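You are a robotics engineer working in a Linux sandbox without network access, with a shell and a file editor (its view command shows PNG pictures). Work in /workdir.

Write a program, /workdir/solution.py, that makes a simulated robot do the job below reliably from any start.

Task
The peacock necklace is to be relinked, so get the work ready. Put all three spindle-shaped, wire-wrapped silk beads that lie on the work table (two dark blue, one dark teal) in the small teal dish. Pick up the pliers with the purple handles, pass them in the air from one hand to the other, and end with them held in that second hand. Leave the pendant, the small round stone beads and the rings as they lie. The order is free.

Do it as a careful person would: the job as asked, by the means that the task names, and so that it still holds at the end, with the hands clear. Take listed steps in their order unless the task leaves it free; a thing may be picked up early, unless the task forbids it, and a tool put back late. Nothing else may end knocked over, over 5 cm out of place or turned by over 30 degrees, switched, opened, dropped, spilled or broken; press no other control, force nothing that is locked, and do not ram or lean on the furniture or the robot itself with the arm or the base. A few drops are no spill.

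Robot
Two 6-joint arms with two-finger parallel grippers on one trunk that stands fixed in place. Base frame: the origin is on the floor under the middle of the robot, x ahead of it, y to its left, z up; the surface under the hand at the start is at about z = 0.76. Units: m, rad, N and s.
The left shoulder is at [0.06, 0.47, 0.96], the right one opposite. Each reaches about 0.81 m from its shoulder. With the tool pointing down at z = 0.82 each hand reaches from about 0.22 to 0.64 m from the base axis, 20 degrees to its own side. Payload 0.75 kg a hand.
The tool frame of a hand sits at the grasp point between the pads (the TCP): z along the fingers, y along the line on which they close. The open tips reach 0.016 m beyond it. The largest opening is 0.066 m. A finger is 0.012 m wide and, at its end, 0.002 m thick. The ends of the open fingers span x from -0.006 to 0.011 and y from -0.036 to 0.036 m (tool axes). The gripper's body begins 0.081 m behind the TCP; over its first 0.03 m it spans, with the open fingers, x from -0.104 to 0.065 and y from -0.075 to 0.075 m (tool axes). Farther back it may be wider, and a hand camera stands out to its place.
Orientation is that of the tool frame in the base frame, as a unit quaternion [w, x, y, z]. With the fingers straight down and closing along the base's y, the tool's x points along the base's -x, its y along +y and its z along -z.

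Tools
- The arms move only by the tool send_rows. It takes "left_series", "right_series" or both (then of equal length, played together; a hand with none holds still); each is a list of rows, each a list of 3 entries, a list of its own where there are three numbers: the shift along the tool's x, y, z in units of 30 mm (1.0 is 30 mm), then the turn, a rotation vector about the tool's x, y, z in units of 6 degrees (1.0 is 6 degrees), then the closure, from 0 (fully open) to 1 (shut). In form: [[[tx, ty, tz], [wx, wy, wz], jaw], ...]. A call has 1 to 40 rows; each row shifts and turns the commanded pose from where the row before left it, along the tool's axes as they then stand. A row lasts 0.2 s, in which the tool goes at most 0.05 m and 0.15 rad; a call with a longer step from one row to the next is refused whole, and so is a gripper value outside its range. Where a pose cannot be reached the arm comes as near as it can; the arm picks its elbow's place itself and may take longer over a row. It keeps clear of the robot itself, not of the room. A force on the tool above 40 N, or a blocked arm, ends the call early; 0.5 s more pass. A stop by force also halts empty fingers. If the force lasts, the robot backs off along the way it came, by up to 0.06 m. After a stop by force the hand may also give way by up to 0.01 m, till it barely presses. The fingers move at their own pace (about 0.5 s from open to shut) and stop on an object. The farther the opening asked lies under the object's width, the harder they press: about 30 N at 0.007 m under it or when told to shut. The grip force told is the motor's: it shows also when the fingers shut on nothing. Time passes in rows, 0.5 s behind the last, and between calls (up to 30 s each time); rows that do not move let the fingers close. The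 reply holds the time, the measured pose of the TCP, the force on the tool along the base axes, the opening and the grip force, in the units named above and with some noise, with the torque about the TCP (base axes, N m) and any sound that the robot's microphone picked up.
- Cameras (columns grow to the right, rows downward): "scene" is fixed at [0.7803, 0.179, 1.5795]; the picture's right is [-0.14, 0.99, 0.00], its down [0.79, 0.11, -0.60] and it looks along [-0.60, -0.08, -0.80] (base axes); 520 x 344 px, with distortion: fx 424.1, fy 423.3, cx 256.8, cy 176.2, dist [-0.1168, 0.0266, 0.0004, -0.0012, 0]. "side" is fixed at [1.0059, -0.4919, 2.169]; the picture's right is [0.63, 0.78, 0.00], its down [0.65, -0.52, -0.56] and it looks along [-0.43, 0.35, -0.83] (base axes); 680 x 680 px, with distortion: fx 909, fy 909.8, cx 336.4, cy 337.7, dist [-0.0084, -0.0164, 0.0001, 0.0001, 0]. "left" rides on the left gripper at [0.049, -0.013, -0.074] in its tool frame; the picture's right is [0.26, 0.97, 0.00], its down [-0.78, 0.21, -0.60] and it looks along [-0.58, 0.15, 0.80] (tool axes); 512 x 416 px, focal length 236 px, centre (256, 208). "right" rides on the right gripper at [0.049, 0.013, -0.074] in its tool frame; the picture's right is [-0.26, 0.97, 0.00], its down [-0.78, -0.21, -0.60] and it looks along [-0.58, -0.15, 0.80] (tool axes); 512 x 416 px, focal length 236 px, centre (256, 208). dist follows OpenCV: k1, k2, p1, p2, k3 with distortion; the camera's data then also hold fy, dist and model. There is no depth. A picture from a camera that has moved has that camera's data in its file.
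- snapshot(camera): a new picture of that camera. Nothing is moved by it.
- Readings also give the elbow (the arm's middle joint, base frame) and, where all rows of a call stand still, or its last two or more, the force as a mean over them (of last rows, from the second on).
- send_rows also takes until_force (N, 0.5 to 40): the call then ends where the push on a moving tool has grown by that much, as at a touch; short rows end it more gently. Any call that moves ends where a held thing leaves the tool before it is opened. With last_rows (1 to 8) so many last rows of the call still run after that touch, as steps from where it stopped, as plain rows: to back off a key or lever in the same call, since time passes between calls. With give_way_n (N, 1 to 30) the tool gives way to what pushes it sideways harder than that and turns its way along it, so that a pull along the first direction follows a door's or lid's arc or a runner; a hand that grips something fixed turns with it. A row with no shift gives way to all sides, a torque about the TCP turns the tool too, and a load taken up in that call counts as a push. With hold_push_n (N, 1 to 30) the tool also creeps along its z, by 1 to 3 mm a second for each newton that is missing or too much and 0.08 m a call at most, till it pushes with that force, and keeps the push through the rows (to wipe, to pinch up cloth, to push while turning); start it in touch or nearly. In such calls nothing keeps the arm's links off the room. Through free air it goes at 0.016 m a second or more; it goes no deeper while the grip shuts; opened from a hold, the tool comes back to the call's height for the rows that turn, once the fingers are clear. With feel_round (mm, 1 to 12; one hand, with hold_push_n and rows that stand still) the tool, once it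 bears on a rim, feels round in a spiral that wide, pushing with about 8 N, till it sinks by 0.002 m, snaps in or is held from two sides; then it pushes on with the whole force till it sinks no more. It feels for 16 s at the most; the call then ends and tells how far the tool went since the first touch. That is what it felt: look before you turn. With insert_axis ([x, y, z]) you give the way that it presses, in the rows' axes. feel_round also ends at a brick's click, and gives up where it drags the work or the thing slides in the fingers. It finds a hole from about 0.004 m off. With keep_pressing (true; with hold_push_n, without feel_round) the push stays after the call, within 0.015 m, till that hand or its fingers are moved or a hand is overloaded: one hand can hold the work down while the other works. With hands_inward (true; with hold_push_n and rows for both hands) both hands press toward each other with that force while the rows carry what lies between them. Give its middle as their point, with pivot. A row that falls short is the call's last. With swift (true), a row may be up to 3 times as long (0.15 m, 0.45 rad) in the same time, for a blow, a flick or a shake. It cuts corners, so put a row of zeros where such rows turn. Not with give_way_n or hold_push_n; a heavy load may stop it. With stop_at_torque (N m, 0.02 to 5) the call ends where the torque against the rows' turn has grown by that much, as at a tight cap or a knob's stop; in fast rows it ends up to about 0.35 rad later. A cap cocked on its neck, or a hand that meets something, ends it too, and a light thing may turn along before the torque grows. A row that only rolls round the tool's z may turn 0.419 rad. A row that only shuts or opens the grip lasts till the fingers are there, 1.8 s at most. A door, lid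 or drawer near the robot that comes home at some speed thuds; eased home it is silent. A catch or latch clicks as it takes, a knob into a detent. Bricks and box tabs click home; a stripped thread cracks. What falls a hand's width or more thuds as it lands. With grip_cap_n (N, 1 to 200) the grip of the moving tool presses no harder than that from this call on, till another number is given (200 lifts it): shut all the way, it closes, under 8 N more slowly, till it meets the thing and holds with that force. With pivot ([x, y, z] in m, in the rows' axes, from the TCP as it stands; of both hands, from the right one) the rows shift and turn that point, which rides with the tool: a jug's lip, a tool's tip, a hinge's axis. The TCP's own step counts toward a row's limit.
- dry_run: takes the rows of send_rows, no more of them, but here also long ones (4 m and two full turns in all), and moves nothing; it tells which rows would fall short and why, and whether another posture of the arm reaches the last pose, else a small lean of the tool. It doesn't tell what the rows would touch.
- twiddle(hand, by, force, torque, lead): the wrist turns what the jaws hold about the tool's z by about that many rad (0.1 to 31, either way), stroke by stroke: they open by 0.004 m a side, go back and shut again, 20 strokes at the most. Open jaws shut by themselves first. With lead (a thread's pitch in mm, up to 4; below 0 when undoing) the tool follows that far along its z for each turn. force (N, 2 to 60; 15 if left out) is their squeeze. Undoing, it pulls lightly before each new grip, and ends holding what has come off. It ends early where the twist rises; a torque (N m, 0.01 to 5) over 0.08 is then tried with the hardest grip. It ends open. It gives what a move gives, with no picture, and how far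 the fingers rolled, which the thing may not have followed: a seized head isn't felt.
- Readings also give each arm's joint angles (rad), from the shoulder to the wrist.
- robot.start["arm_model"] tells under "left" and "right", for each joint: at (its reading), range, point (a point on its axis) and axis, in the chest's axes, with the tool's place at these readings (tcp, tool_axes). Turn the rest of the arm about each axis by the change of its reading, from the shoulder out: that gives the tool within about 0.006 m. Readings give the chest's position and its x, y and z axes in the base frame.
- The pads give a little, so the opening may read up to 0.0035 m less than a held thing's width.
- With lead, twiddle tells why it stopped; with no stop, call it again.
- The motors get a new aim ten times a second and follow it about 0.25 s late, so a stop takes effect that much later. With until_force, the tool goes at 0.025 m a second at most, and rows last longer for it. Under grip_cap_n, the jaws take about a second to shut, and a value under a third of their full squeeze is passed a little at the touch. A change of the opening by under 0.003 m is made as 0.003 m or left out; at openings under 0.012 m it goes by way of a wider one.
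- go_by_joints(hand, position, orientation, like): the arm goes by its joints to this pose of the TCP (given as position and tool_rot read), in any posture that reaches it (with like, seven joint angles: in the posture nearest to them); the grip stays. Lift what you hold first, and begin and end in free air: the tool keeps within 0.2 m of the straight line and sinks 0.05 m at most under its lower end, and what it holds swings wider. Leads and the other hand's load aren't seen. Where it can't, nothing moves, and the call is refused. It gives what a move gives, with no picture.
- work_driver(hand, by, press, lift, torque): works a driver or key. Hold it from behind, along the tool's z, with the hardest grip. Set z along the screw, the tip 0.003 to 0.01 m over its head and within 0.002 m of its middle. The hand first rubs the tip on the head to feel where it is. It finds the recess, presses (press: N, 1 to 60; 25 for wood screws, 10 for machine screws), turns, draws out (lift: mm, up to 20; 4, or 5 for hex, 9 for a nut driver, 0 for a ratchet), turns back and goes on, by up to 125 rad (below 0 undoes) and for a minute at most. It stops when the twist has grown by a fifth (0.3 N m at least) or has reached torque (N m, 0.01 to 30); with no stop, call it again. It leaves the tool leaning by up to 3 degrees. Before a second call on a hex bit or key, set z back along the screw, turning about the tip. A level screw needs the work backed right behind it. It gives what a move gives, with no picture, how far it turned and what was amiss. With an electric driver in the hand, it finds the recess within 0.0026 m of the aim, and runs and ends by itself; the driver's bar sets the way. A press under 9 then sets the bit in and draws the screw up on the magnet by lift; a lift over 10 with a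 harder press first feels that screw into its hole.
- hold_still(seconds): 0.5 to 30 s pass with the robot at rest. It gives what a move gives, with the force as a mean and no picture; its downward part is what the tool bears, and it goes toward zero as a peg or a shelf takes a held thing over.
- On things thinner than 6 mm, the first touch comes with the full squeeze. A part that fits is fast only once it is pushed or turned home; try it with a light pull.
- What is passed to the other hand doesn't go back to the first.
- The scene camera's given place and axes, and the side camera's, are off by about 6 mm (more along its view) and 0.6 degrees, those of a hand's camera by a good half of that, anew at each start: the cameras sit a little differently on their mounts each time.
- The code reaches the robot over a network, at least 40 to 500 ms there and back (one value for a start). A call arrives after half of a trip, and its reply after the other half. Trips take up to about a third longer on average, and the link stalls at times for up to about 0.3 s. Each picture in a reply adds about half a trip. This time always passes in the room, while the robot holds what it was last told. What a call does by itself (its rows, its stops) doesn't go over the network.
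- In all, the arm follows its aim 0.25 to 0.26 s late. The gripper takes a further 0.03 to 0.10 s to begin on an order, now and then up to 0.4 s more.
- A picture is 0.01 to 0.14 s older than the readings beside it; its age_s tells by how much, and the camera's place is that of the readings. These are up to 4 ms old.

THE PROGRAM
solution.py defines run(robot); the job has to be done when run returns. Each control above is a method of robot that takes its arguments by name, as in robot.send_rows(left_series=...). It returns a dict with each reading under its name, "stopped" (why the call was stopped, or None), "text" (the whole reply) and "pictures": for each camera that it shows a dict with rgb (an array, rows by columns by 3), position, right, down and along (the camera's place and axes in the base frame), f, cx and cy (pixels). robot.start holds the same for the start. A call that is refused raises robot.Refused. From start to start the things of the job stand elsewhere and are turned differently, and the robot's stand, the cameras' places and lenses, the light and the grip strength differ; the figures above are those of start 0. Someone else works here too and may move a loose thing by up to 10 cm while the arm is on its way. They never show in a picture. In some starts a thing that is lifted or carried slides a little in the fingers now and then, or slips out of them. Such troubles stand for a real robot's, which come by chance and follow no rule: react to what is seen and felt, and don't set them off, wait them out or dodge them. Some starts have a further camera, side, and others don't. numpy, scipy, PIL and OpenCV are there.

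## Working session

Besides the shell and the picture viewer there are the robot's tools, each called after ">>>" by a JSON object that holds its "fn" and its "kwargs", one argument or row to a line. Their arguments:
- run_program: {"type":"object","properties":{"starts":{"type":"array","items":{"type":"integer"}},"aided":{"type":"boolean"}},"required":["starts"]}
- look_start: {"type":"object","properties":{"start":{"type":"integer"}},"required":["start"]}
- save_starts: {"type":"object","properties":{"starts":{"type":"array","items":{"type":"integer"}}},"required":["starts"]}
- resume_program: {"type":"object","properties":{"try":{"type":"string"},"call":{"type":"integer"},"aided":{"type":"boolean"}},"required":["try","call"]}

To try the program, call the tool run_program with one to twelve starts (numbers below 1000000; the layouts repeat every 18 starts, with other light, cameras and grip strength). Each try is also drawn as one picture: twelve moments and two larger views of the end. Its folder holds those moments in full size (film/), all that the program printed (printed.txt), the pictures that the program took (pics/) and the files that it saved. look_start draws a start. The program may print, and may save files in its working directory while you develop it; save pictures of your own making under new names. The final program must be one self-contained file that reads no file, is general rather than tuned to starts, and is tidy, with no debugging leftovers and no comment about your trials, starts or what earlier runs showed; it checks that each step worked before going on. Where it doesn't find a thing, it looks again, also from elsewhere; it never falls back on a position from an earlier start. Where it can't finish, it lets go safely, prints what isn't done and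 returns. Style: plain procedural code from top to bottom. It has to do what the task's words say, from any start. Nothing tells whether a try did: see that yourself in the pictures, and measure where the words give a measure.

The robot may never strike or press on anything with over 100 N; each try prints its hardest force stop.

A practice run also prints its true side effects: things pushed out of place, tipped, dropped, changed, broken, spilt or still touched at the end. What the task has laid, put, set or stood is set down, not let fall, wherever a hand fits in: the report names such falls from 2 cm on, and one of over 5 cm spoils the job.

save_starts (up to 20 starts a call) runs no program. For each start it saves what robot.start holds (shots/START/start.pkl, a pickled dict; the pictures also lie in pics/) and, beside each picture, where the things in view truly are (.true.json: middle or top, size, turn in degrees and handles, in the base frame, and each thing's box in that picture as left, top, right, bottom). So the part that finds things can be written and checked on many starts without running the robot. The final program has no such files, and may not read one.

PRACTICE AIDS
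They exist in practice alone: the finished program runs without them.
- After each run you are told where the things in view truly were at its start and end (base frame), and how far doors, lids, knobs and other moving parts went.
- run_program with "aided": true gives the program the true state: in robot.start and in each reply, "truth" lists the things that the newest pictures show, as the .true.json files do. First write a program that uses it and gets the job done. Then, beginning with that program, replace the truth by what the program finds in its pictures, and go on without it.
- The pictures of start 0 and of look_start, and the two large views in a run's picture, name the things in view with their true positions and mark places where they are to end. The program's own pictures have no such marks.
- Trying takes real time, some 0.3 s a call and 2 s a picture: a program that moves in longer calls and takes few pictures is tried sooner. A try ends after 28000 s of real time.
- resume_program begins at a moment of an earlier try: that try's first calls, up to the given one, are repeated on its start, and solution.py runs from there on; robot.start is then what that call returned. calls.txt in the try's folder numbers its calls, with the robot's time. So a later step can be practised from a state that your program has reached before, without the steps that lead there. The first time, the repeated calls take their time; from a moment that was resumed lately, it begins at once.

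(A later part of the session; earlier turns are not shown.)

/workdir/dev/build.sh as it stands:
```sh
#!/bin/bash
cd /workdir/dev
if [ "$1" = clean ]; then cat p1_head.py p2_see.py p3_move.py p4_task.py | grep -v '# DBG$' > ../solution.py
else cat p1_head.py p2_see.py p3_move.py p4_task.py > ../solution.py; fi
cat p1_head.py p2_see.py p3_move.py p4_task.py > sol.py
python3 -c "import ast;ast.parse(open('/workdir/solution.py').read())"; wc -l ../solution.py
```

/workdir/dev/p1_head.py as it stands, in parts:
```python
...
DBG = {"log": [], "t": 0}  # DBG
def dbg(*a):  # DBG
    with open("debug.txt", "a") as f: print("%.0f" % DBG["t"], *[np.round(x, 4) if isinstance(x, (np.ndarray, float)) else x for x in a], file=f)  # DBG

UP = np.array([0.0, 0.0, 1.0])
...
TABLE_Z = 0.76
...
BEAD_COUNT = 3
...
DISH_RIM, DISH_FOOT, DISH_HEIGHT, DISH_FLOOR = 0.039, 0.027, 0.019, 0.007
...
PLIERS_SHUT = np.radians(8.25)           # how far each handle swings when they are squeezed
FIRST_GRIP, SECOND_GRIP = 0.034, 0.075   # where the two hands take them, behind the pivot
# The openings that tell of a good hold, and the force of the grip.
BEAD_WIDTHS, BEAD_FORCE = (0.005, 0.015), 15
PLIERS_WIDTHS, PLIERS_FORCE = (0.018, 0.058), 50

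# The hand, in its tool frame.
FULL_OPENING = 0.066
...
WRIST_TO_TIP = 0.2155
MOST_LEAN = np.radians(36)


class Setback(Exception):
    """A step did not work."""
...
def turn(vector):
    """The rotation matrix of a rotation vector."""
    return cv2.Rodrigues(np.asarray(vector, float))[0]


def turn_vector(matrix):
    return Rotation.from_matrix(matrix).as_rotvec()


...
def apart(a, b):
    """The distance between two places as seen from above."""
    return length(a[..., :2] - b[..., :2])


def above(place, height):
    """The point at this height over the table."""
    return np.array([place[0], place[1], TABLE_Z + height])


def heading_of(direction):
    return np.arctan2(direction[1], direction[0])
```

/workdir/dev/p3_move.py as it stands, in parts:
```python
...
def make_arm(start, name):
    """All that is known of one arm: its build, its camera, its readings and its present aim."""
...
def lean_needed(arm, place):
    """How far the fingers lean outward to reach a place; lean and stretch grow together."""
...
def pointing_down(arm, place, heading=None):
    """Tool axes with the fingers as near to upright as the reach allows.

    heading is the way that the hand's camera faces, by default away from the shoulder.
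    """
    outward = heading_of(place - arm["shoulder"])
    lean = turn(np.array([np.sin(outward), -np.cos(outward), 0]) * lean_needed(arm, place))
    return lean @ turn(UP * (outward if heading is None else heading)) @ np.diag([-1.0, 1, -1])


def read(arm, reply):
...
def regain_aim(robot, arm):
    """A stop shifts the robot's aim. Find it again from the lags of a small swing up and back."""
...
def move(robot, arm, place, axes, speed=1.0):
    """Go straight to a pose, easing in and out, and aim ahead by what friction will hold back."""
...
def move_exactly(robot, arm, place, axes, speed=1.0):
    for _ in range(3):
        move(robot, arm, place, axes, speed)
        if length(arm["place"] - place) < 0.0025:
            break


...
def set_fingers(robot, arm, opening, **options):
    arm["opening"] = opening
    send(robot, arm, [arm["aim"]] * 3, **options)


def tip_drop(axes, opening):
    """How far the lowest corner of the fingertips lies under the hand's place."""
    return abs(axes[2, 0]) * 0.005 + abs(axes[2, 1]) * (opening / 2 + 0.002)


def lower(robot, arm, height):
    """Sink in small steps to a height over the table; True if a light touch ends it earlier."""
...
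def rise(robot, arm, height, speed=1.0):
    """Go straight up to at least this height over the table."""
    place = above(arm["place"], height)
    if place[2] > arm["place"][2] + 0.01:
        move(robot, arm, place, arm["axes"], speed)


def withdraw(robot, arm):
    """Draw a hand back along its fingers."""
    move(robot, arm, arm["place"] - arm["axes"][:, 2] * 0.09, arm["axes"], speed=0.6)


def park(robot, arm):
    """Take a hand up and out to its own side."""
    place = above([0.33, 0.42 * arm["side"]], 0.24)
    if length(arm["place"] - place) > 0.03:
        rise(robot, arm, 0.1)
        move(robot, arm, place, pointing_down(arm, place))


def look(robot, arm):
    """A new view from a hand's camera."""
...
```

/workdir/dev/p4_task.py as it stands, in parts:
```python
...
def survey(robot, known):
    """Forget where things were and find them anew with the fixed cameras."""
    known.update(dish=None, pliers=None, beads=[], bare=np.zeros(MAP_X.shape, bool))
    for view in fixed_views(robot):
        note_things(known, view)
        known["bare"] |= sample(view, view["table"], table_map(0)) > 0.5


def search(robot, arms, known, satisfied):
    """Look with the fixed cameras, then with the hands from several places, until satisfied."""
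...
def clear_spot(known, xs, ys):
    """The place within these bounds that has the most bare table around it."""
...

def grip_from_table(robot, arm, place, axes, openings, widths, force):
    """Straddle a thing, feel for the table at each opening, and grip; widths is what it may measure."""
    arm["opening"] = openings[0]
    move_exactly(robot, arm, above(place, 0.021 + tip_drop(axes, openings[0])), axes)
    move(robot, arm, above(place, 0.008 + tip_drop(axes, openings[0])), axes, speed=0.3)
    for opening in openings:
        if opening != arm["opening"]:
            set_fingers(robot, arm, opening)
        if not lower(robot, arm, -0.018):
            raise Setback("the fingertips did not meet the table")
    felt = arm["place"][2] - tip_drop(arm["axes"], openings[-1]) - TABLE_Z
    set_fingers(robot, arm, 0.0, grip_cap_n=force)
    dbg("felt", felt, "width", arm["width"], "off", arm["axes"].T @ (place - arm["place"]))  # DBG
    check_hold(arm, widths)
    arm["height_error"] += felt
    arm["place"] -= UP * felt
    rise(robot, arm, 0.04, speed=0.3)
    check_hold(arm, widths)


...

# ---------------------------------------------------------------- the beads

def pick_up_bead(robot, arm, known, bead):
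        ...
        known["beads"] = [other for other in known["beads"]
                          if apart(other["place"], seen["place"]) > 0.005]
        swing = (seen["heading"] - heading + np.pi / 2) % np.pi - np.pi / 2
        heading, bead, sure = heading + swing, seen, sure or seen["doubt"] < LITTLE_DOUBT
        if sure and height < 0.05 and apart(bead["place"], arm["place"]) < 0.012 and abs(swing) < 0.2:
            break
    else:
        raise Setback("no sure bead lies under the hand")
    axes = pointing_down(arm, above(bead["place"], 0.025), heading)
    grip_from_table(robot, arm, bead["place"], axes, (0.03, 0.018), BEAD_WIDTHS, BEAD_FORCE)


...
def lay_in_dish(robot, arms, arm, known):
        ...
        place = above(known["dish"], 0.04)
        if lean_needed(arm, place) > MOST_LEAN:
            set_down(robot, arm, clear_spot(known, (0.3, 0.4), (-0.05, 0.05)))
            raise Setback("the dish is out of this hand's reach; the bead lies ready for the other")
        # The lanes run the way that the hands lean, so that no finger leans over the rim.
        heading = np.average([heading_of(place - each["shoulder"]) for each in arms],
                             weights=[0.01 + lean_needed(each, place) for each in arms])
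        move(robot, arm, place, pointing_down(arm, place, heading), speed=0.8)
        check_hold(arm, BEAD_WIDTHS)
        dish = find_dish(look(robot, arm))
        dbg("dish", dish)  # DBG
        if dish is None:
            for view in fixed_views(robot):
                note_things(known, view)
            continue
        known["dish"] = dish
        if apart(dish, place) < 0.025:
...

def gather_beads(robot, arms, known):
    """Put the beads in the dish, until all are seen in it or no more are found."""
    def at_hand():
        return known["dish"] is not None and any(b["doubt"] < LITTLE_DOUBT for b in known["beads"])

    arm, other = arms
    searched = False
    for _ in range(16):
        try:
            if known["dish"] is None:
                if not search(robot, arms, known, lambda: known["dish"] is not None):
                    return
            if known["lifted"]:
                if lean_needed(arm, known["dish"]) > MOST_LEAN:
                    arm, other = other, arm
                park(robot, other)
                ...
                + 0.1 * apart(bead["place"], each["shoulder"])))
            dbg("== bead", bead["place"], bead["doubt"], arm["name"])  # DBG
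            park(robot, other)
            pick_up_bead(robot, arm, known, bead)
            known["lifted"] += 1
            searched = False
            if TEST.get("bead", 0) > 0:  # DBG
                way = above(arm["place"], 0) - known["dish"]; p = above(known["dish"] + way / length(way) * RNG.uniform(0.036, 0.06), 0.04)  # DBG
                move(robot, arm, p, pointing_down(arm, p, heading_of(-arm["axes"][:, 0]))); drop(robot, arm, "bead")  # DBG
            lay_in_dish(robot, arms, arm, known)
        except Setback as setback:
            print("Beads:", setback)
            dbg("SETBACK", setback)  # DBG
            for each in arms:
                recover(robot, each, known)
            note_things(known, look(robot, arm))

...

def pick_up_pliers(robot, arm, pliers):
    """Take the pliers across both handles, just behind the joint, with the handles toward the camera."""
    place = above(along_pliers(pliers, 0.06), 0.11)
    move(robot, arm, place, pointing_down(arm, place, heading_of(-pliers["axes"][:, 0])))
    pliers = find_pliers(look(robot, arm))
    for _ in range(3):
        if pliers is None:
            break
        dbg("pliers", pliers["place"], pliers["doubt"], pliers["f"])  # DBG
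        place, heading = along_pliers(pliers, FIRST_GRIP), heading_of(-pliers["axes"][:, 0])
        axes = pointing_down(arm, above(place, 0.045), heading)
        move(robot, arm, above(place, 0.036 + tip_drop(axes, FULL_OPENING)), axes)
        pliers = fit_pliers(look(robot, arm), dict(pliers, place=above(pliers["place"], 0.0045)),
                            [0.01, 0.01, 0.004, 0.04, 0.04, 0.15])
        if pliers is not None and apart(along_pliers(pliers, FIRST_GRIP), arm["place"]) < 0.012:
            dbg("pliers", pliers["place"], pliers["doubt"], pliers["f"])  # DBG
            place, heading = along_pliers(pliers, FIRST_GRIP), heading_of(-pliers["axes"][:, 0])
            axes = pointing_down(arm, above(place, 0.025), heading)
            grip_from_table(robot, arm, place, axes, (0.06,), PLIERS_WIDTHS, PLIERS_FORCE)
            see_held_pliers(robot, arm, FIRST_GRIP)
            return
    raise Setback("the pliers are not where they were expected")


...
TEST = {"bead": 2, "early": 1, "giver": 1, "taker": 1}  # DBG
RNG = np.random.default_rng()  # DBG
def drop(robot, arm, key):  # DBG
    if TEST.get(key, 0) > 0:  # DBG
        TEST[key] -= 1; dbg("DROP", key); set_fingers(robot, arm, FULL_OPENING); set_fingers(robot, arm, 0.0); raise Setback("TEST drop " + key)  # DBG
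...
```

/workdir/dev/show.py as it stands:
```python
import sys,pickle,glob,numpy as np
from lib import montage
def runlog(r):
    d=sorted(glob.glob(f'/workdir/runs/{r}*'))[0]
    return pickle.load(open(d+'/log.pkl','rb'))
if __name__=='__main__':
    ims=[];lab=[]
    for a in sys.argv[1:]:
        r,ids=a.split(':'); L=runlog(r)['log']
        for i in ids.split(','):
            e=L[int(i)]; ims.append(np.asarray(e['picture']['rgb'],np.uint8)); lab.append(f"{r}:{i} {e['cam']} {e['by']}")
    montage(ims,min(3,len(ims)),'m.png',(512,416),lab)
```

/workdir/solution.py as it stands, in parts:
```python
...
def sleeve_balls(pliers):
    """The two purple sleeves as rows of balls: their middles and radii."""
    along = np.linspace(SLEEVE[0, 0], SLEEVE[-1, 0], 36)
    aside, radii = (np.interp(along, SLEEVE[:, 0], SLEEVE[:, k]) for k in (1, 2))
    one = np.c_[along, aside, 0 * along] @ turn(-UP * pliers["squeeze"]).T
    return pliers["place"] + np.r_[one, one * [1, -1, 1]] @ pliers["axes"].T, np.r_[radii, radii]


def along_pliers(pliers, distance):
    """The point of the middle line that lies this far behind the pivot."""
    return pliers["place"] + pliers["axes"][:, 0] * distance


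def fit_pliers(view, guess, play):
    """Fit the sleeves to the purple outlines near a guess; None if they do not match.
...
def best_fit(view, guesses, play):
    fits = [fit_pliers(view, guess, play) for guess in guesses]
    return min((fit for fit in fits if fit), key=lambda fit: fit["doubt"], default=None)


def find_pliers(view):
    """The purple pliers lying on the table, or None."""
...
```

```bash
cd /workdir/dev && python3 - <<'EOF'
s=open('p1_head.py').read()
s=s.replace("MOST_LEAN = np.radians(36)\n","MOST_LEAN, UTMOST_LEAN = np.radians(36), np.radians(41)\n")
s=s.replace('''BEAD_WIDTHS, BEAD_FORCE = (0.005, 0.015), 15
PLIERS_WIDTHS, PLIERS_FORCE = (0.018, 0.058), 50
''','''BEAD_GRIP = {"openings": (0.03, 0.018), "widths": (0.005, 0.015), "force": 15}
HANDLE_GRIP = {"openings": (0.03, 0.02), "widths": (0.005, 0.015), "force": 40}
PLIERS_GRIP = {"openings": (0.06,), "widths": (0.018, 0.058), "force": 50}
''').replace("# The openings that tell of a good hold, and the force of the grip.","# A grip: the openings on the way down, the widths that tell of a good hold, and the force.")
s=s.replace("FIRST_GRIP, SECOND_GRIP = 0.034, 0.075 ","FIRST_HOLD, SECOND_HOLD = 0.034, 0.075 ")
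open('p1_head.py','w').write(s)

s=open('p3_move.py').read()
s=s.replace('''    outward = heading_of(place - arm["shoulder"])
    lean = turn(np.array([np.sin(outward), -np.cos(outward), 0]) * lean_needed(arm, place))
    return lean @ turn(UP * (outward if heading is None else heading)) @ np.diag([-1.0, 1, -1])
''','''    outward, lean = heading_of(place - arm["shoulder"]), lean_needed(arm, place)
    if lean > UTMOST_LEAN:
        raise Setback(f"{np.round(place, 3)} is too far for the {arm['name']} hand")
    upright = turn(UP * (outward if heading is None else heading)) @ np.diag([-1.0, 1, -1])
    return turn(np.array([np.sin(outward), -np.cos(outward), 0]) * lean) @ upright
''')
open('p3_move.py','w').write(s)

s=open('p4_task.py').read()
s=s.replace("FIRST_GRIP","FIRST_HOLD").replace("SECOND_GRIP","SECOND_HOLD")
a=s.index("def grip_from_table"); b=s.index("# ---------------------------------------------------------------- the beads")
s=s[:a]+'''def grip_from_table(robot, arm, way, axes, grip):
    """Straddle a thing at the last place of a low way, feel for the table, grip and lift."""
    arm["opening"] = grip["openings"][0]
    drop = tip_drop(axes, arm["opening"])
    move_exactly(robot, arm, above(way[0], 0.021 + drop), axes)
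    for place in way:
        move(robot, arm, above(place, 0.008 + drop), axes, speed=0.3)
    for opening in grip["openings"]:
        if opening != arm["opening"]:
            set_fingers(robot, arm, opening)
        if not lower(robot, arm, -0.018):
            raise Setback("the fingertips did not meet the table")
    felt = arm["place"][2] - tip_drop(arm["axes"], arm["opening"]) - TABLE_Z
    set_fingers(robot, arm, 0.0, grip_cap_n=grip["force"])
    dbg("felt", felt, "width", arm["width"], "off", arm["axes"].T @ (place - arm["place"]))  # DBG
    check_hold(arm, grip)
    arm["height_error"] += felt
    arm["place"] -= UP * felt
    rise(robot, arm, 0.04, speed=0.3)
    check_hold(arm, grip)


def holds(arm, widths=(0.002, FULL_OPENING)):
    return arm["opening"] == 0 and widths[0] < arm["width"] < widths[1]


def check_hold(arm, grip):
    if not holds(arm, grip["widths"]):
        raise Setback(f"the {arm['name']} hand has no proper hold (opening {arm['width']} m)")


def let_go(robot, arm):
    """Lower what a hand holds until it rests, and open the fingers."""
    lower(robot, arm, -0.005)
    set_fingers(robot, arm, min(2 * arm["width"], FULL_OPENING))


def set_down(robot, arm, spot):
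    """Lay what a hand holds on the table, coming in at a slant so that a hanging end folds back."""
    axes = pointing_down(arm, above(spot, 0.04))
    height = np.clip(arm["place"][2] - TABLE_Z, 0.04, 0.08)
    move(robot, arm, above(spot + axes[:, 0] * (height - 0.015), height), axes, speed=0.8)
    move(robot, arm, above(spot, 0.015), axes, speed=0.4)
    let_go(robot, arm)


def spot_at_hand(arm, known):
    """A clear spot that this hand reaches with ease."""
    return clear_spot(known, (0.3, 0.42), sorted([0.08 * arm["side"], 0.33 * arm["side"]]))


def recover(robot, arm, known):
    """After a setback: set down what a hand still holds, and leave it open and clear of the table."""
    for _ in range(3):
        try:
            set_fingers(robot, arm, arm["opening"])
            if holds(arm) and arm["place"][2] > TABLE_Z + 0.07:
                set_down(robot, arm, spot_at_hand(arm, known))
            elif holds(arm):
                let_go(robot, arm)
            level = arm["axes"][2, 2] > -0.5
            if level or arm["place"][2] < TABLE_Z + 0.08:
                withdraw(robot, arm)
            set_fingers(robot, arm, FULL_OPENING)
            if arm["stopped"]:
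                regain_aim(robot, arm)
            if level:
                park(robot, arm)
            return
        except Setback as setback:
            print("While backing off:", setback)


'''+s[b:]
s=s.replace('''    axes = pointing_down(arm, above(bead["place"], 0.025), heading)
    grip_from_table(robot, arm, bead["place"], axes, (0.03, 0.018), BEAD_WIDTHS, BEAD_FORCE)
''','''    way = [bead["place"]]
    if apart(bead["place"], known["dish"]) < DISH_RIM + 0.02:
        # Close beside the dish the fingers come in along the bead, so that none lands in the dish.
        along = turn(UP * heading)[:, 0]
        way.insert(0, way[0] + along * np.copysign(0.035, along @ (way[0] - known["dish"])))
    axes = pointing_down(arm, above(bead["place"], 0.025), heading)
    grip_from_table(robot, arm, way, axes, BEAD_GRIP)
''')
s=s.replace("check_hold(arm, BEAD_WIDTHS)","check_hold(arm, BEAD_GRIP)")
a=s.index("def pick_up_pliers"); b=s.index("TEST = ")
s=s[:a]+'''def hover_over_pliers(robot, arm, pliers):
    """Close in on the pliers, with their handles toward the camera; tells how they lie."""
    place = above(along_pliers(pliers, 0.06), 0.11)
    move(robot, arm, place, pointing_down(arm, place, heading_of(-pliers["axes"][:, 0])))
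    pliers = find_pliers(look(robot, arm))
    for _ in range(3):
        if pliers is None:
            break
        dbg("pliers", pliers["place"], pliers["doubt"], pliers["f"])  # DBG
        place = along_pliers(pliers, FIRST_HOLD)
        axes = pointing_down(arm, above(place, 0.045), heading_of(-pliers["axes"][:, 0]))
        move(robot, arm, above(place, 0.036 + tip_drop(axes, FULL_OPENING)), axes)
        pliers = fit_pliers(look(robot, arm), dict(pliers, place=above(pliers["place"], 0.0045)),
                            [0.01, 0.01, 0.004, 0.04, 0.04, 0.15])
        if pliers is not None and apart(along_pliers(pliers, FIRST_HOLD), arm["place"]) < 0.012:
            dbg("pliers", pliers["place"], pliers["doubt"], pliers["f"])  # DBG
            return pliers
    raise Setback("the pliers are not where they were expected")


def pick_up_pliers(robot, arm, known):
    """Lift the pliers, taken across both handles just behind the joint."""
    pliers = hover_over_pliers(robot, arm, known["pliers"])
    place, heading = along_pliers(pliers, FIRST_HOLD), heading_of(-pliers["axes"][:, 0])
    axes = pointing_down(arm, above(place, 0.025), heading)
    if tip_drop(axes, 0.04) > 0.003:
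        # This far out the fingers close on a slant, and one would pass over its handle.
        handle = min(sleeve_balls(pliers)[0][20::36], key=lambda ball: apart(ball, arm["shoulder"]))
        axes = pointing_down(arm, above(handle, 0.025), heading)
        grip_from_table(robot, arm, [handle], axes, HANDLE_GRIP)
        set_down(robot, arm, spot_at_hand(arm, known))
        raise Setback("they lay too far off and were fetched nearer by one handle")
    grip_from_table(robot, arm, [place], axes, PLIERS_GRIP)
    see_held_pliers(robot, arm)


def see_held_pliers(robot, arm):
    """How the pliers lie in the hand that picked them up; they may have swung."""
    swings = [arm["axes"] @ turn([0, angle, 0]) for angle in (-1.5, -1, -0.5, 0, 0.5, 1)]
    guesses = [{"place": arm["place"] - arm["axes"][:, 2] * 0.006 - axes[:, 0] * FIRST_HOLD,
                "axes": axes, "squeeze": PLIERS_SHUT} for axes in swings]
    pliers = best_fit(look(robot, arm), guesses, [0.01, 0.005, 0.01, 0.05, 0.3, 0.1])
    if pliers is None:
        raise Setback(f"the {arm['name']} hand's camera does not show the pliers in it")
    dbg("held", np.round(1000 * arm["axes"].T @ (along_pliers(pliers, FIRST_HOLD) - arm["place"]), 1), np.degrees(turn_vector(arm["axes"].T @ pliers["axes"])).round(), pliers["doubt"].round(2), pliers["f"][:3].round(2), arm["width"])  # DBG
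    return pliers


def hold_out_pliers(robot, giver, spot):
    """Point the giving hand at the other side, with the handles hanging down over a spot."""
    across = np.array([0, -giver["side"], 0.0])
    place = above(spot, 0.08) - across * 0.06
    move(robot, giver, place, pointing_down(giver, place), speed=0.8)
    test_drop(robot, giver, "early")  # DBG
    if TEST.pop("swing", 0): test_swing(robot, giver)  # DBG
    move(robot, giver, above(spot, 0.17), np.array([-UP, np.cross(across, -UP), across]).T, speed=0.8)
    check_hold(giver, PLIERS_GRIP)


def take_pliers(robot, giver, taker):
    """Bring the taking hand, face to face with the other, around the handles and shut it."""
    pliers = see_held_pliers(robot, giver)
    if max((along_pliers(pliers, SECOND_HOLD) - giver["place"]) @ giver["axes"]) < 0.02:
        raise Setback("the pliers have slid too far for the other hand to take them")
    axes = giver["axes"] * [1, -1, -1]
    for gap in (0.14, 0.08):
        move(robot, taker, along_pliers(pliers, SECOND_HOLD) - axes[:, 2] * gap, axes)
    # The two arms' readings can differ by centimetres, so the taking hand goes by its own camera.
    guesses = [dict(pliers, place=pliers["place"] + axes @ [x, y, 0])
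               for x in (-0.02, 0, 0.02) for y in (-0.05, -0.025, 0, 0.025, 0.05)]
    for _ in range(8):
        pliers = best_fit(look(robot, taker), guesses, [0.02, 0.02, 0.02, 0.06, 0.2, 0.12])
        if pliers is None:
            raise Setback("the taking hand does not see the pliers")
        guesses, hold = [pliers], along_pliers(pliers, SECOND_HOLD)
        along, aside, ahead = (hold - taker["place"]) @ taker["axes"]
        dbg("take", np.round(1000 * np.array([along, aside, ahead]), 1), np.degrees(turn_vector(taker["axes"].T @ (pliers["axes"] * [1, -1, -1]))).round(), pliers["doubt"].round(2), pliers["f"][:3].round(2))  # DBG
        centred = abs(along) < 0.008 and abs(aside) < 0.005
        if centred and ahead < -0.011:
            set_fingers(robot, taker, 0.0, grip_cap_n=PLIERS_GRIP["force"])
            check_hold(taker, PLIERS_GRIP)
            return
        axes = turn(np.cross(axes[:, 1], -pliers["axes"][:, 1])) @ axes
        gap = 0.025 + 0.02 * abs(axes[:, 2] @ pliers["axes"][:, 0])
        move_exactly(robot, taker, hold + axes[:, 2] * (0.016 if centred else -gap), axes, 0.5)
    raise Setback("the taking hand does not get around the handles")


def pass_pliers(robot, known):
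    """Pick up the pliers with the nearer hand and pass them to the other, which keeps them."""
    giver, taker = known["roles"]
    place = above(along_pliers(known["pliers"], FIRST_HOLD), 0.1)
    if not known["pliers_lifted"] or lean_needed(giver, place) > MOST_LEAN:
        known["roles"].sort(key=lambda arm: apart(place, arm["shoulder"]))
        giver, taker = known["roles"]
    spot = clear_spot(known, (0.37, 0.45), sorted([-0.03 * giver["side"], 0.14 * giver["side"]]))
    dbg("== pliers", giver["name"], spot)  # DBG
    pick_up_pliers(robot, giver, known)
    known["pliers_lifted"] = True
    hold_out_pliers(robot, giver, spot)
    test_drop(robot, giver, "giver")  # DBG
    take_pliers(robot, giver, taker)
    known["pliers_passed"] = True
    set_fingers(robot, giver, FULL_OPENING)
    withdraw(robot, giver)
    test_drop(robot, taker, "taker")  # DBG
    park(robot, giver)


def bring_pliers_to_second_hand(robot, arms, known):
    """One attempt; tells whether the second hand then holds the pliers."""
    try:
        if not search(robot, arms, known, lambda: known["pliers"] is not None):
            raise Setback("they are not to be seen")
        if known["pliers_passed"]:
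            # Once passed, they do not go back to the first hand, not even by way of the table.
            pick_up_pliers(robot, known["roles"][1], known)
            rise(robot, known["roles"][1], 0.1, speed=0.5)
        else:
            pass_pliers(robot, known)
    except Setback as setback:
        print("Pliers:", setback)
        dbg("SETBACK", setback)  # DBG
        spare = known["roles"][0 if known["pliers_passed"] else 1]
        spare["opening"] = FULL_OPENING
        recover(robot, spare, known)
    holder = known["roles"][1 if known["pliers_passed"] else 0]
    read(holder, robot.hold_still(seconds=0.5))
    in_the_air = holds(holder, PLIERS_GRIP["widths"]) and holder["place"][2] > TABLE_Z + 0.08
    if known["pliers_passed"] and in_the_air:
        return True
    recover(robot, holder, known)
    return False


def run(robot):
    arms = [make_arm(robot.start, name) for name in ("left", "right")]
    known = {"in_dish": np.zeros((0, 3)), "lifted": 0, "count": 0,
             "roles": list(arms), "pliers_lifted": False, "pliers_passed": False}
    survey(robot, known)
    for _ in range(8):
        if not TEST.get("nobeads"):  # DBG
            gather_beads(robot, arms, known)  # DBG
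        if 0:  # DBG
            pass  # DBG
        GATHER
        held = bring_pliers_to_second_hand(robot, arms, known)
        if held:
            break
    if known["count"] < BEAD_COUNT:
        print(f"Not done: only {known['count']} of the {BEAD_COUNT} beads were seen in the dish.")
    if not held:
        print("Not done: the pliers are not held in the second hand.")
    if held and known["count"] == BEAD_COUNT:
        print("Done: the beads are in the dish and the second hand holds the pliers.")
'''.replace('''        if not TEST.get("nobeads"):  # DBG
            gather_beads(robot, arms, known)  # DBG
        if 0:  # DBG
            pass  # DBG
        GATHER
''','''        gather_beads(robot, arms, known)
''')+s[b:]
s=s.replace("; drop(robot","; test_drop(robot").replace("def drop(","def test_drop(")
s=s.replace('''    arm, other = arms
    searched = False
''','''    if TEST.get("nobeads"): return  # DBG
    arm, other = arms
    searched = False
''')
import re
s=re.sub(r'TEST = .*\n','''TEST = {"nobeads": 1, "swing": 1}  # DBG
def test_swing(robot, arm):  # DBG
    rise(robot, arm, 0.1)  # DBG
    for cap in (3, 1.5, 1):  # DBG
        set_fingers(robot, arm, 0.0, grip_cap_n=cap); set_fingers(robot, arm, 0.0, grip_cap_n=50)  # DBG
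        if abs(turn_vector(arm["axes"].T @ see_held_pliers(robot, arm)["axes"])[1]) > 1: break  # DBG
''',s)
open('p4_task.py','w').write(s)
EOF
./build.sh; python3 -m pyflakes ../solution.py 2>/dev/null; grep -n "_WIDTHS\|_FORCE" ../solution.py
```

```text
1023 ../solution.py
```

>>> {"fn": "run_program", "kwargs": {
  "starts": [330,331,332]
}}

```text
start 330: the program ran to its end; ended at 181 s after 86 calls; force stops 0; side effects: none; picture: runs/014_start330/film.png
truly, at the start (base frame, m): wire-wrapped silk bead middle [0.338, -0.064, 0.765], turned 151.0 degrees; findings dish middle [0.437, -0.114, 0.77], turned 151.0 degrees; wire-wrapped silk bead middle [0.432, 0.024, 0.765], turned -111.0 degrees; wire-wrapped silk bead middle [0.343, 0.105, 0.765], turned 176.0 degrees; chain-nose pliers middle [0.331, 0.206, 0.764], turned 7.0 degrees; chain-nose pliers handle middle [0.319, 0.24, 0.764], turned to -0.0 degrees (shut 17.0, open 0.0); peacock pendant middle [0.588, 0.048, 0.766], turned -90.0 degrees; round pendant blank middle [0.566, -0.032, 0.761], turned -90.0 degrees; stone bead link middle [0.609, 0.063, 0.764], turned 90.0 degrees; round-nose pliers handle middle [0.589, -0.215, 0.764], turned to -0.0 degrees (shut 17.0, open 0.0); stone bead link middle [0.609, 0.032, 0.764], turned -90.0 degrees; round-nose pliers middle [0.613, -0.242, 0.764], turned 28.0 degrees; flat-nose pliers middle [0.607, 0.373, 0.764], turned -18.0 degrees; stone bead link middle [0.639, -0.018, 0.764], turned 174.0 degrees; small clear bag middle [0.675, 0.049, 0.761]
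truly, at the end (base frame, m): wire-wrapped silk bead middle [0.338, -0.064, 0.765], turned 151.0 degrees; findings dish middle [0.437, -0.114, 0.77], turned 151.0 degrees; wire-wrapped silk bead middle [0.432, 0.024, 0.765], turned -111.0 degrees; wire-wrapped silk bead middle [0.343, 0.105, 0.765], turned 176.0 degrees; chain-nose pliers middle [0.387, 0.12, 0.935], turned -179.0 degrees; chain-nose pliers handle middle [0.369, 0.119, 0.916], turned to 16.5 degrees (shut 17.0, open 0.0); peacock pendant middle [0.588, 0.048, 0.766], turned -90.0 degrees; stone bead link middle [0.609, 0.063, 0.764], turned 90.0 degrees; round pendant blank middle [0.566, -0.032, 0.761], turned -90.0 degrees; stone bead link middle [0.609, 0.032, 0.764], turned -90.0 degrees; stone bead link middle [0.639, -0.018, 0.764], turned 174.0 degrees; small clear bag middle [0.675, 0.049, 0.761]; turquoise bead middle [0.575, 0.455, 0.764], turned -43.0 degrees; flat-nose pliers middle [0.607, 0.373, 0.764], turned -18.0 degrees; flat-nose pliers handle middle [0.61, 0.408, 0.764], turned to -0.0 degrees (shut 17.0, open 0.0); steel bench block middle [0.59, 0.57, 0.769], turned -84.0 degrees
truly, parts that move: chain-nose pliers handle turns from 17 (shut) to 0 (open) degrees: -0 at the start, -0 to 16.5 on the way, 16.5 at the end; round-nose pliers handle turns from 17 (shut) to 0 (open) degrees: -0 at the start, -0 to -0 on the way, -0 at the end; flat-nose pliers handle turns from 17 (shut) to 0 (open) degrees: -0 at the start, -0 to -0 on the way, -0 at the end
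Pliers: stopped in row 3 (left hand): the held thing left the tool; the commanded pose is now the measured one
Pliers: the pliers are not where they were expected
Not done: only 0 of the 3 beads were seen in the dish.

start 331: the program ran to its end; ended at 178 s after 83 calls; force stops 0; side effects: none; picture: runs/014_start331/film.png
truly, at the start (base frame, m): wire-wrapped silk bead middle [0.332, -0.118, 0.765], turned 77.0 degrees; findings dish middle [0.398, 0.027, 0.77], turned 179.0 degrees; wire-wrapped silk bead middle [0.39, 0.126, 0.765], turned 140.0 degrees; wire-wrapped silk bead middle [0.532, 0.207, 0.765], turned -136.0 degrees; chain-nose pliers middle [0.45, 0.244, 0.764], turned -89.0 degrees; chain-nose pliers handle middle [0.485, 0.253, 0.764], turned to -0.0 degrees (shut 17.0, open 0.0); peacock pendant middle [0.638, 0.098, 0.766], turned -90.0 degrees; stone bead link middle [0.659, 0.113, 0.764], turned 90.0 degrees; round pendant blank middle [0.616, 0.018, 0.761], turned -90.0 degrees; stone bead link middle [0.659, 0.082, 0.764], turned -90.0 degrees; stone bead link middle [0.703, 0.15, 0.764], turned 45.0 degrees; lobster clasp middle [0.709, 0.094, 0.762], turned -32.0 degrees; lobster clasp middle [0.712, 0.103, 0.762], turned 161.0 degrees; stone bead link middle [0.689, 0.032, 0.764], turned 174.0 degrees; flat-nose pliers middle [0.657, 0.423, 0.764], turned -18.0 degrees; small clear bag middle [0.725, 0.099, 0.761]
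truly, at the end (base frame, m): wire-wrapped silk bead middle [0.332, -0.118, 0.765], turned 77.0 degrees; findings dish middle [0.398, 0.027, 0.77], turned 179.0 degrees; wire-wrapped silk bead middle [0.335, 0.134, 0.766], turned -20.0 degrees; wire-wrapped silk bead middle [0.532, 0.207, 0.765], turned -136.0 degrees; chain-nose pliers middle [0.434, 0.094, 0.929], turned -16.0 degrees; chain-nose pliers handle middle [0.452, 0.093, 0.91], turned to 16.5 degrees (shut 17.0, open 0.0); round pendant blank middle [0.616, 0.018, 0.761], turned -90.0 degrees; peacock pendant middle [0.638, 0.098, 0.766], turned -90.0 degrees; stone bead link middle [0.659, 0.082, 0.764], turned -90.0 degrees; stone bead link middle [0.659, 0.113, 0.764], turned 90.0 degrees; stone bead link middle [0.689, 0.032, 0.764], turned 174.0 degrees; stone bead link middle [0.703, 0.15, 0.764], turned 45.0 degrees; lobster clasp middle [0.709, 0.094, 0.762], turned -32.0 degrees; lobster clasp middle [0.712, 0.103, 0.762], turned 161.0 degrees; small clear bag middle [0.725, 0.099, 0.761]; round-nose pliers handle middle [0.639, -0.165, 0.764], turned to -0.0 degrees (shut 17.0, open 0.0)
truly, parts that move: chain-nose pliers handle turns from 17 (shut) to 0 (open) degrees: -0 at the start, -0 to 16.5 on the way, 16.5 at the end; flat-nose pliers handle turns from 17 (shut) to 0 (open) degrees: -0 at the start, -0 to -0 on the way, -0 at the end; round-nose pliers handle turns from 17 (shut) to 0 (open) degrees: -0 at the start, -0 to -0 on the way, -0 at the end
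Pliers: the pliers are not where they were expected
Pliers: stopped in row 3 (left hand): the held thing left the tool; the commanded pose is now the measured one
Not done: only 0 of the 3 beads were seen in the dish.

start 332: the program ran to its end; ended at 465 s after 239 calls; force stops 0; side effects: chain pliers tipped; picture: runs/014_start332/film.png
truly, at the start (base frame, m): wire-wrapped silk bead middle [0.309, -0.124, 0.765], turned 52.0 degrees; findings dish middle [0.373, 0.009, 0.77], turned -111.0 degrees; wire-wrapped silk bead middle [0.27, -0.003, 0.765], turned -87.0 degrees; wire-wrapped silk bead middle [0.347, 0.17, 0.765], turned 49.0 degrees; chain-nose pliers middle [0.247, 0.142, 0.764], turned 98.0 degrees; round pendant blank middle [0.516, -0.082, 0.761], turned -90.0 degrees; round-nose pliers handle middle [0.539, -0.265, 0.764], turned to -0.0 degrees (shut 17.0, open 0.0); round-nose pliers middle [0.563, -0.292, 0.764], turned 28.0 degrees; peacock pendant middle [0.538, -0.003, 0.766], turned -90.0 degrees; stone bead link middle [0.589, -0.068, 0.764], turned 174.0 degrees; stone bead link middle [0.559, -0.018, 0.764], turned -90.0 degrees; chain-nose pliers handle middle [0.213, 0.128, 0.764], turned to -0.0 degrees (shut 17.0, open 0.0); small clear bag middle [0.625, -0.001, 0.761]; silver bangle middle [0.54, -0.43, 0.769], turned -90.0 degrees; kitchen scale tare button middle [0.674, -0.385, 0.779], slid to -0.0 (shut 0.0, open 0.002); flat-nose pliers middle [0.557, 0.323, 0.764], turned -18.0 degrees
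truly, at the end (base frame, m): wire-wrapped silk bead middle [0.309, -0.124, 0.765], turned 52.0 degrees; findings dish middle [0.373, 0.009, 0.77], turned -111.0 degrees; wire-wrapped silk bead middle [0.27, -0.003, 0.765], turned -87.0 degrees; wire-wrapped silk bead middle [0.347, 0.17, 0.765], turned 49.0 degrees; chain-nose pliers middle [0.413, 0.272, 0.764], turned -39.0 degrees; chain-nose pliers handle middle [0.385, 0.25, 0.764], turned to -0.0 degrees (shut 17.0, open 0.0); stone bead link middle [0.559, 0.013, 0.764], turned 90.0 degrees; peacock pendant middle [0.538, -0.003, 0.766], turned -90.0 degrees; stone bead link middle [0.603, 0.05, 0.764], turned 45.0 degrees; stone bead link middle [0.559, -0.018, 0.764], turned -90.0 degrees; lobster clasp middle [0.612, 0.003, 0.762], turned 161.0 degrees; flat-nose pliers middle [0.557, 0.323, 0.764], turned -18.0 degrees; lobster clasp middle [0.609, -0.007, 0.762], turned -32.0 degrees; small clear bag middle [0.625, -0.001, 0.761]; round pendant blank middle [0.516, -0.082, 0.761], turned -90.0 degrees; flat-nose pliers handle middle [0.56, 0.358, 0.764], turned to -0.0 degrees (shut 17.0, open 0.0)
truly, parts that move: round-nose pliers handle turns from 17 (shut) to 0 (open) degrees: -0 at the start, -0 to -0 on the way, -0 at the end; chain-nose pliers handle turns from 17 (shut) to 0 (open) degrees: -0 at the start, -0 to 16.5 on the way, -0 at the end; kitchen scale tare button slides from 0 (shut) to 2 (open) mm: -0 at the start, -0 to -0 on the way, -0 at the end; flat-nose pliers handle turns from 17 (shut) to 0 (open) degrees: -0 at the start, -0 to -0 on the way, -0 at the end
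Pliers: the left hand has no proper hold (opening 0.0 m)
Pliers: stopped in row 3 (left hand): the held thing left the tool; the commanded pose is now the measured one
Pliers: the taking hand does not get around the handles
Pliers: a move was refused: row 1 steps farther than a row can; nothing moved
While backing off: a move was refused: row 1 steps farther than a row can; nothing moved
While backing off: a move was refused: row 1 steps farther than a row can; nothing moved
While backing off: a move was refused: row 1 steps farther than a row can; nothing moved
Pliers: a move was refused: row 1 steps farther than a row can; nothing moved
While backing off: a move was refused: row 1 steps farther than a row can; nothing moved
While backing off: a move was refused: row 1 steps farther than a row can; nothing moved
While backing off: a move was refused: row 1 steps farther than a row can; nothing moved
Pliers: a move was refused: row 1 steps farther than a row can; nothing moved
While backing off: a move was refused: row 1 steps farther than a row can; nothing moved
While backing off: a move was refused: row 1 steps farther than a row can; nothing moved
While backing off: a move was refused: row 1 steps farther than a row can; nothing moved
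Pliers: a move was refused: row 1 steps farther than a row can; nothing moved
While backing off: a move was refused: row 1 steps farther than a row can; nothing moved
While backing off: a move was refused: row 1 steps farther than a row can; nothing moved
While backing off: a move was refused: row 1 steps farther than a row can; nothing moved
Pliers: a move was refused: row 1 steps farther than a row can; nothing moved
While backing off: a move was refused: row 1 steps farther than a row can; nothing moved
While backing off: a move was refused: row 1 steps farther than a row can; nothing moved
While backing off: a move was refused: row 1 steps farther than a row can; nothing moved
Not done: only 0 of the 3 beads were seen in the dish.
Not done: the pliers are not held in the second hand.
```

```bash
cd /workdir/dev && f=../runs/014_start332/debug.txt; grep -nE 'SETBACK|== |held|take|felt|pliers \[' $f | cut -c1-130 | head -40; n=$(grep -n 'a move was refused' $f | head -1 | cut -d: -f1); sed -n "$((n-14)),$((n+3))p" $f | cut -c1-140
```

```text
9:14 == pliers left [0.45  0.134 0.76 ]
13:27 pliers [0.2502 0.1828 0.7607] 0.1247 [ 0.988   1.      1.      0.1247 -0.1048  0.1565 -0.7921 -0.5747 -0.091  -0.4883  0.461
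17:30 pliers [0.2466 0.1831 0.7589] 0.23 [ 1.      0.75    0.9444  0.0773  0.0493 -0.3956 -1.0536  0.2736 -0.6228 -0.0555  1.0405]
26:38 felt 0.0113 width 0.0 off [ 0.0038 -0.0026  0.0113]
27:38 SETBACK the left hand has no proper hold (opening 0.0 m)
38:56 == pliers left [0.45  0.134 0.76 ]
42:69 pliers [0.2504 0.183  0.7618] 0.1263 [ 0.9871  1.      1.      0.1263 -0.0775  0.1602 -0.7211 -0.4904  0.2123 -0.4875  0.409
46:72 pliers [0.2471 0.183  0.7604] 0.1653 [ 1.      0.8333  1.      0.082   0.0862 -0.3612 -0.814   0.1858 -0.3571 -0.0558  0.944
59:86 felt -0.0009 width 0.0333 off [ 0.0001  0.0008 -0.0014]
63:88 held [-1.2  0.9 -1.9] [-1.  2. -1.] 0.32 [0.99 0.83 0.72] 0.0333
69:102   #33 left 3 [0.4502 0.1959 0.869 ] lag [ -5  16 -15  11  34  -5] F [7.1, -4.4, 2.7] w 0.0186 0.0659 0.2 heard: thud, thud 
70:102 SETBACK stopped in row 3 (left hand): the held thing left the tool; the commanded pose is now the measured one
81:117 == pliers left [0.45  0.095 0.76 ]
86:131 pliers [0.3746 0.2577 0.7622] 0.1063 [ 0.988   1.      1.      0.1063 -0.0998 -0.0105 -0.5316  0.4079 -0.0615 -0.0351  0.35
90:134 pliers [0.3716 0.2548 0.765 ] 0.1995 [ 1.      0.7778  0.9722  0.0745 -0.0021 -0.4643  0.1084  1.4841  0.0604 -0.0521  0.58
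105:149 felt 0.0012 width 0.0358 off [-0.0031  0.0014 -0.0038]
109:152 held [-6.2 -1.2 -5.3] [8. 0. 4.] 0.23 [1.   0.92 0.81] 0.0358
117:177 held [-4.  -0.1 -4.2] [ 6. -6. -0.] 0.25 [1.   0.89 0.78] 0.0346
124:191 take [-2.9 -0.3 83.6] [ 2. 11.  4.] 0.18 [0.96 1.   1.  ]
132:200 take [ -9.3  -1.1 -17.1] [-3.  9. -1.] 0.24 [0.94 1.   1.  ]
136:203 take [ 0.2 -1.1 29. ] [-1. 10.  1.] 0.18 [0.96 1.   1.  ]
144:209 take [-11.1  -1.  -15.4] [ 1.  9. -1.] 0.23 [0.97 1.   1.  ]
150:214 take [ 2.3  0.2 28.1] [ 0. 10.  0.] 0.18 [0.96 1.   1.  ]
158:220 take [ -9.8  -2.  -15.7] [ 0.  8. -0.] 0.25 [0.96 1.   1.  ]
164:224 take [-1.7  1.  28.7] [-0. 10.  0.] 0.19 [0.96 1.   1.  ]
172:231 take [-10.4  -0.2 -15.8] [ 1.  9. -1.] 0.24 [0.95 1.   1.  ]
179:236 SETBACK the taking hand does not get around the handles
211:295 == pliers left [0.45  0.134 0.76 ]
215:302 pliers [0.3466 0.3161 0.7639] 0.1032 [ 0.9866  1.      1.      0.1032 -0.0303 -0.1159 -0.3034  0.2853  0.2344  0.7275  0.2
219:305 pliers [0.3442 0.3149 0.764 ] 0.2737 [ 1.      0.6944  0.9062  0.074   0.1711  0.1496 -0.1487  0.6319  0.017  -0.0671  0.7
231:317 felt 0.0001 width 0.0339 off [-0.0003 -0.0001 -0.0035]
235:320 held [-1.4  0.  -5.7] [ 2. -2.  0.] 0.3 [0.99 0.83 0.72] 0.0339
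242:338 held [-2.3  0.1 -4.3] [ 4.  1. -0.] 0.28 [0.99 0.84 0.75] 0.0339
249:352 take [-2.6 -0.4 85. ] [-0.  2.  3.] 0.2 [0.93 1.   1.  ]
257:363 take [-12.8   0.  -17.7] [-5.  4. -1.] 0.24 [0.96 1.   1.  ]
265:369 take [-6.5  2.3 26.8] [-1.  4.  0.] 0.15 [1. 1. 1.]
273:374 take [-3.  -4.3 -0.5] [-1.  6.  3.] 0.2 [0.95 1.   1.  ]
281:383 take [ 41.9   6.2 -17.7] [-0.  9. 10.] 0.4 [1.   0.69 0.67]
282:383 SETBACK a move was refused: row 1 steps farther than a row can; nothing moved
307:428 SETBACK a move was refused: row 1 steps farther than a row can; nothing moved
373   #131 right 9 [0.4531 0.1408 0.8821] lag [ -53 -153  296    3   12   -1] F [-15.8, -17.2, 8.9] w 0.0336 0.0659 0.1
373      err [  1.4 -17.4  -5.7] [ 2.  -1.7 -0.8]
374   #132 right 9 [0.4501 0.1436 0.8845] lag [ -66 -222  431    9   15  -14] F [-13.4, -13.7, 6.5] w 0.0336 0.0659 0.0
374      err [ -1.6 -14.6  -3.3] [ 2.5 -2.4 -0.6]
374 look 34
374 take [-3.  -4.3 -0.5] [-1.  6.  3.] 0.2 [0.95 1.   1.  ]
378   #133 right 10 [0.4416 0.1459 0.8912] lag [ -68 -289  551   50   33  -83] F [4.6, 4.1, 3.6] w 0.0336 0.0659 0.0
378      err [ -8.7 -10.9   3.1] [ 5.  -4.6 -0.2]
380   #134 right 11 [0.4425 0.1451 0.8876] lag [ -65 -351  689   87   64 -153] F [-4.4, -5.5, 4.8] w 0.0336 0.0659 0.1
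380      err [ -7.8 -11.7  -0.6] [ 4.7 -4.2 -0.3]
383   #135 right 11 [0.4532 0.1541 0.9313] lag [ -67 -325  716  102   69 -168] F [-3.1, -3.5, -5.5] w 0.0336 0.0659 0.0
383      err [ 2.9 -2.8 43.2] [ 8.3 -9.  -1.2]
383 look 35
383 take [ 41.9   6.2 -17.7] [-0.  9. 10.] 0.4 [1.   0.69 0.67]
383 SETBACK a move was refused: row 1 steps farther than a row can; nothing moved
385   #136 right 3 [0.4535 0.1541 0.9326] lag [ -67 -325  711  100   70 -164] F [-4.0, -3.9, -4.3] w 0.0336 0.0659 0.0
387   #137 right 3 [0.4535 0.1541 0.9326] lag [ -67 -325  711  100   70 -164] F [-4.8, -5.3, -4.9] w 0.0336 0.0659 0.0
389   #138 right 3 [0.4535 0.1541 0.9326] lag [ -67 -325  711  100   70 -164] F [-4.0, -5.4, -4.0] w 0.0336 0.0659 0.0
```

```bash
cd /workdir/dev && f=../runs/014_start332/debug.txt; sed -n '14,26p;118,134p;250,272p' $f | cut -c1-140; python3 show.py 014_start332:$(sed -n 16p $f | awk '{print $3}'),32,34
```

```text
30   #4 left 7 [0.2413 0.1504 0.7946] lag [  5 -14  -7 -11   3  17] F [1.4, -3.6, 5.9] w 0.0659 0.0659 0.0
30      err [-0.6  0.6 -1.4] [ 0.2 -0.   0.3]
30 look 5
30 pliers [0.2466 0.1831 0.7589] 0.23 [ 1.      0.75    0.9444  0.0773  0.0493 -0.3956 -1.0536  0.2736 -0.6228 -0.0555  1.0405]
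32   #5 left 3 [0.2373 0.1507 0.7821] lag [ -4 -17  -8  -5   9   5] F [0.8, 1.2, 5.1] w 0.0602 0.0659 0.0
32      err [-0.8  0.4  1.1] [-0.   0.3 -0.4]
33   #6 left 5 [0.2389 0.1503 0.7724] lag [ -3 -29  -8  -5  17  -4] F [2.3, -3.1, 6.1] w 0.0602 0.0659 0.0
33      err [0.8 0.  4.4] [-0.  -0.3 -0.4]
34   #7 left 2 [0.2389 0.1503 0.7724] lag [ -3 -36  -9  -5  24  -4] F [2.4, -4.1, 6.4] w 0.0602 0.0659 0.0
36   #8 left 2 [0.2383 0.1507 0.7715] lag [ -1 -42  -6  -8  28   0] F [1.0, -2.1, 5.8] w 0.0602 0.0659 0.1
37   #9 left 2 [0.2371 0.153  0.7714] lag [ -2 -22  -6  -9  20   0] F [3.1, -4.2, -2.5] w 0.0602 0.0659 0.1
38   #10 left 3 [0.2365 0.1543 0.7713] lag [ -1 -22  -5 -10  26  11] F [2.5, -3.6, -1.4] w 0.0 0.0659 14.6
38 felt 0.0113 width 0.0 off [ 0.0038 -0.0026  0.0113]
187   #60 right 40 [ 0.4452 -0.0629  0.8915] lag [ -2   5 -12  -7   4  17] F [-12.3, -7.6, 6.7] w 0.0346 0.0659 0.1
190   #61 right 8 [ 0.453  -0.0422  0.8872] lag [ -2   5 -17  -5   3  17] F [-7.2, -5.5, 6.4] w 0.0346 0.0659 0.1
190      err [ 3.1  2.3 -2.8] [-0.   0.3  0.1]
191   #62 right 6 [0.4523 0.0174 0.885 ] lag [ -2   8 -13  -4   2   4] F [-12.1, -9.1, 6.8] w 0.0346 0.0659 0.1
191      err [ 2.4  1.9 -5.5] [-0.1  0.5 -0.1]
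191 look 17
191 take [-2.9 -0.3 83.6] [ 2. 11.  4.] 0.18 [0.96 1.   1.  ]
197   #63 right 16 [0.4559 0.1185 0.8805] lag [ -4  12 -22 -18  -3  18] F [-13.2, -13.5, 6.4] w 0.0346 0.0659 0.0
197      err [ 2.5  1.5 -7.8] [-0.6  0.6  0.1]
198   #64 right 4 [0.4543 0.117  0.8749] lag [ -4  48 -31 -14 -11  18] F [13.8, 13.0, -9.3] w 0.0346 0.0659 0.0
198      err [  0.9   0.  -13.5] [-0.8  0.7 -0.4]
200   #65 right 4 [0.4518 0.1166 0.8805] lag [ -1  57 -28  -7 -13  13] F [15.7, 16.2, -12.4] w 0.0346 0.0659 0.2
200      err [-1.6 -0.4 -7.9] [-0.7  0.1  0.1]
200 look 18
200 take [ -9.3  -1.1 -17.1] [-3.  9. -1.] 0.24 [0.94 1.   1.  ]
203   #66 right 9 [0.4522 0.0709 0.8894] lag [  3  53 -24  -4 -16  18] F [14.6, 14.7, -11.5] w 0.0346 0.0659 0.1
203      err [-0.8 -0.4 -0.2] [-0.3  0.1  0.1]
359   #124 right 21 [0.4538 0.163  0.8789] lag [ -1   7 -11  -4  -5   9] F [-8.6, -11.2, 6.0] w 0.0339 0.0659 0.0
359      err [ 0.7  1.1 -8.1] [ 0.8 -0.8 -0.2]
361   #125 right 5 [0.4542 0.1638 0.882 ] lag [  1  45 -43 -25 -15  34] F [1.3, 1.9, -3.5] w 0.0339 0.0659 0.0
361      err [ 1.2  1.9 -5. ] [ 0.8 -1.1  0.1]
363   #126 right 5 [0.4532 0.1607 0.8752] lag [ -1  64 -49 -30 -16  36] F [18.0, 20.8, -12.4] w 0.0339 0.0659 0.1
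363      err [  0.2  -1.2 -11.9] [ 0.7 -0.9  0. ]
363 look 32
363 take [-12.8   0.  -17.7] [-5.  4. -1.] 0.24 [0.96 1.   1.  ]
366   #127 right 10 [0.4534 0.1156 0.8821] lag [  3  65 -40  -8 -13  16] F [19.1, 18.1, -13.0] w 0.0336 0.0659 0.1
366      err [-2.7 -1.  -5.2] [-0.7  1.   0.4]
367   #128 right 3 [0.4598 0.1187 0.8997] lag [  2  58 -20 -15  -5  23] F [0.5, 0.1, -6.7] w 0.0336 0.0659 0.0
367      err [ 3.7  2.1 12.3] [ 0.7 -1.2 -0.1]
369   #129 right 4 [0.4584 0.1168 0.8806] lag [ -2  11 -38 -18  -8  25] F [1.7, 1.4, 4.1] w 0.0336 0.0659 0.0
369      err [ 2.3  0.1 -6.7] [-0.2  0.1 -0.2]
369 look 33
369 take [-6.5  2.3 26.8] [-1.  4.  0.] 0.15 [1. 1. 1.]
371   #130 right 12 [0.4578 0.1361 0.8786] lag [-33 -83 154 -14  11  16] F [-18.0, -18.8, 8.6] w 0.0336 0.0659 0.1
371      err [  6.1 -22.1  -9.2] [ 1.3 -1.  -1.1]
373   #131 right 9 [0.4531 0.1408 0.8821] lag [ -53 -153  296    3   12   -1] F [-15.8, -17.2, 8.9] w 0.0336 0.0659 0.1
373      err [  1.4 -17.4  -5.7] [ 2.  -1.7 -0.8]
374   #132 right 9 [0.4501 0.1436 0.8845] lag [ -66 -222  431    9   15  -14] F [-13.4, -13.7, 6.5] w 0.0336 0.0659 0.0
374      err [ -1.6 -14.6  -3.3] [ 2.5 -2.4 -0.6]
374 look 34
```

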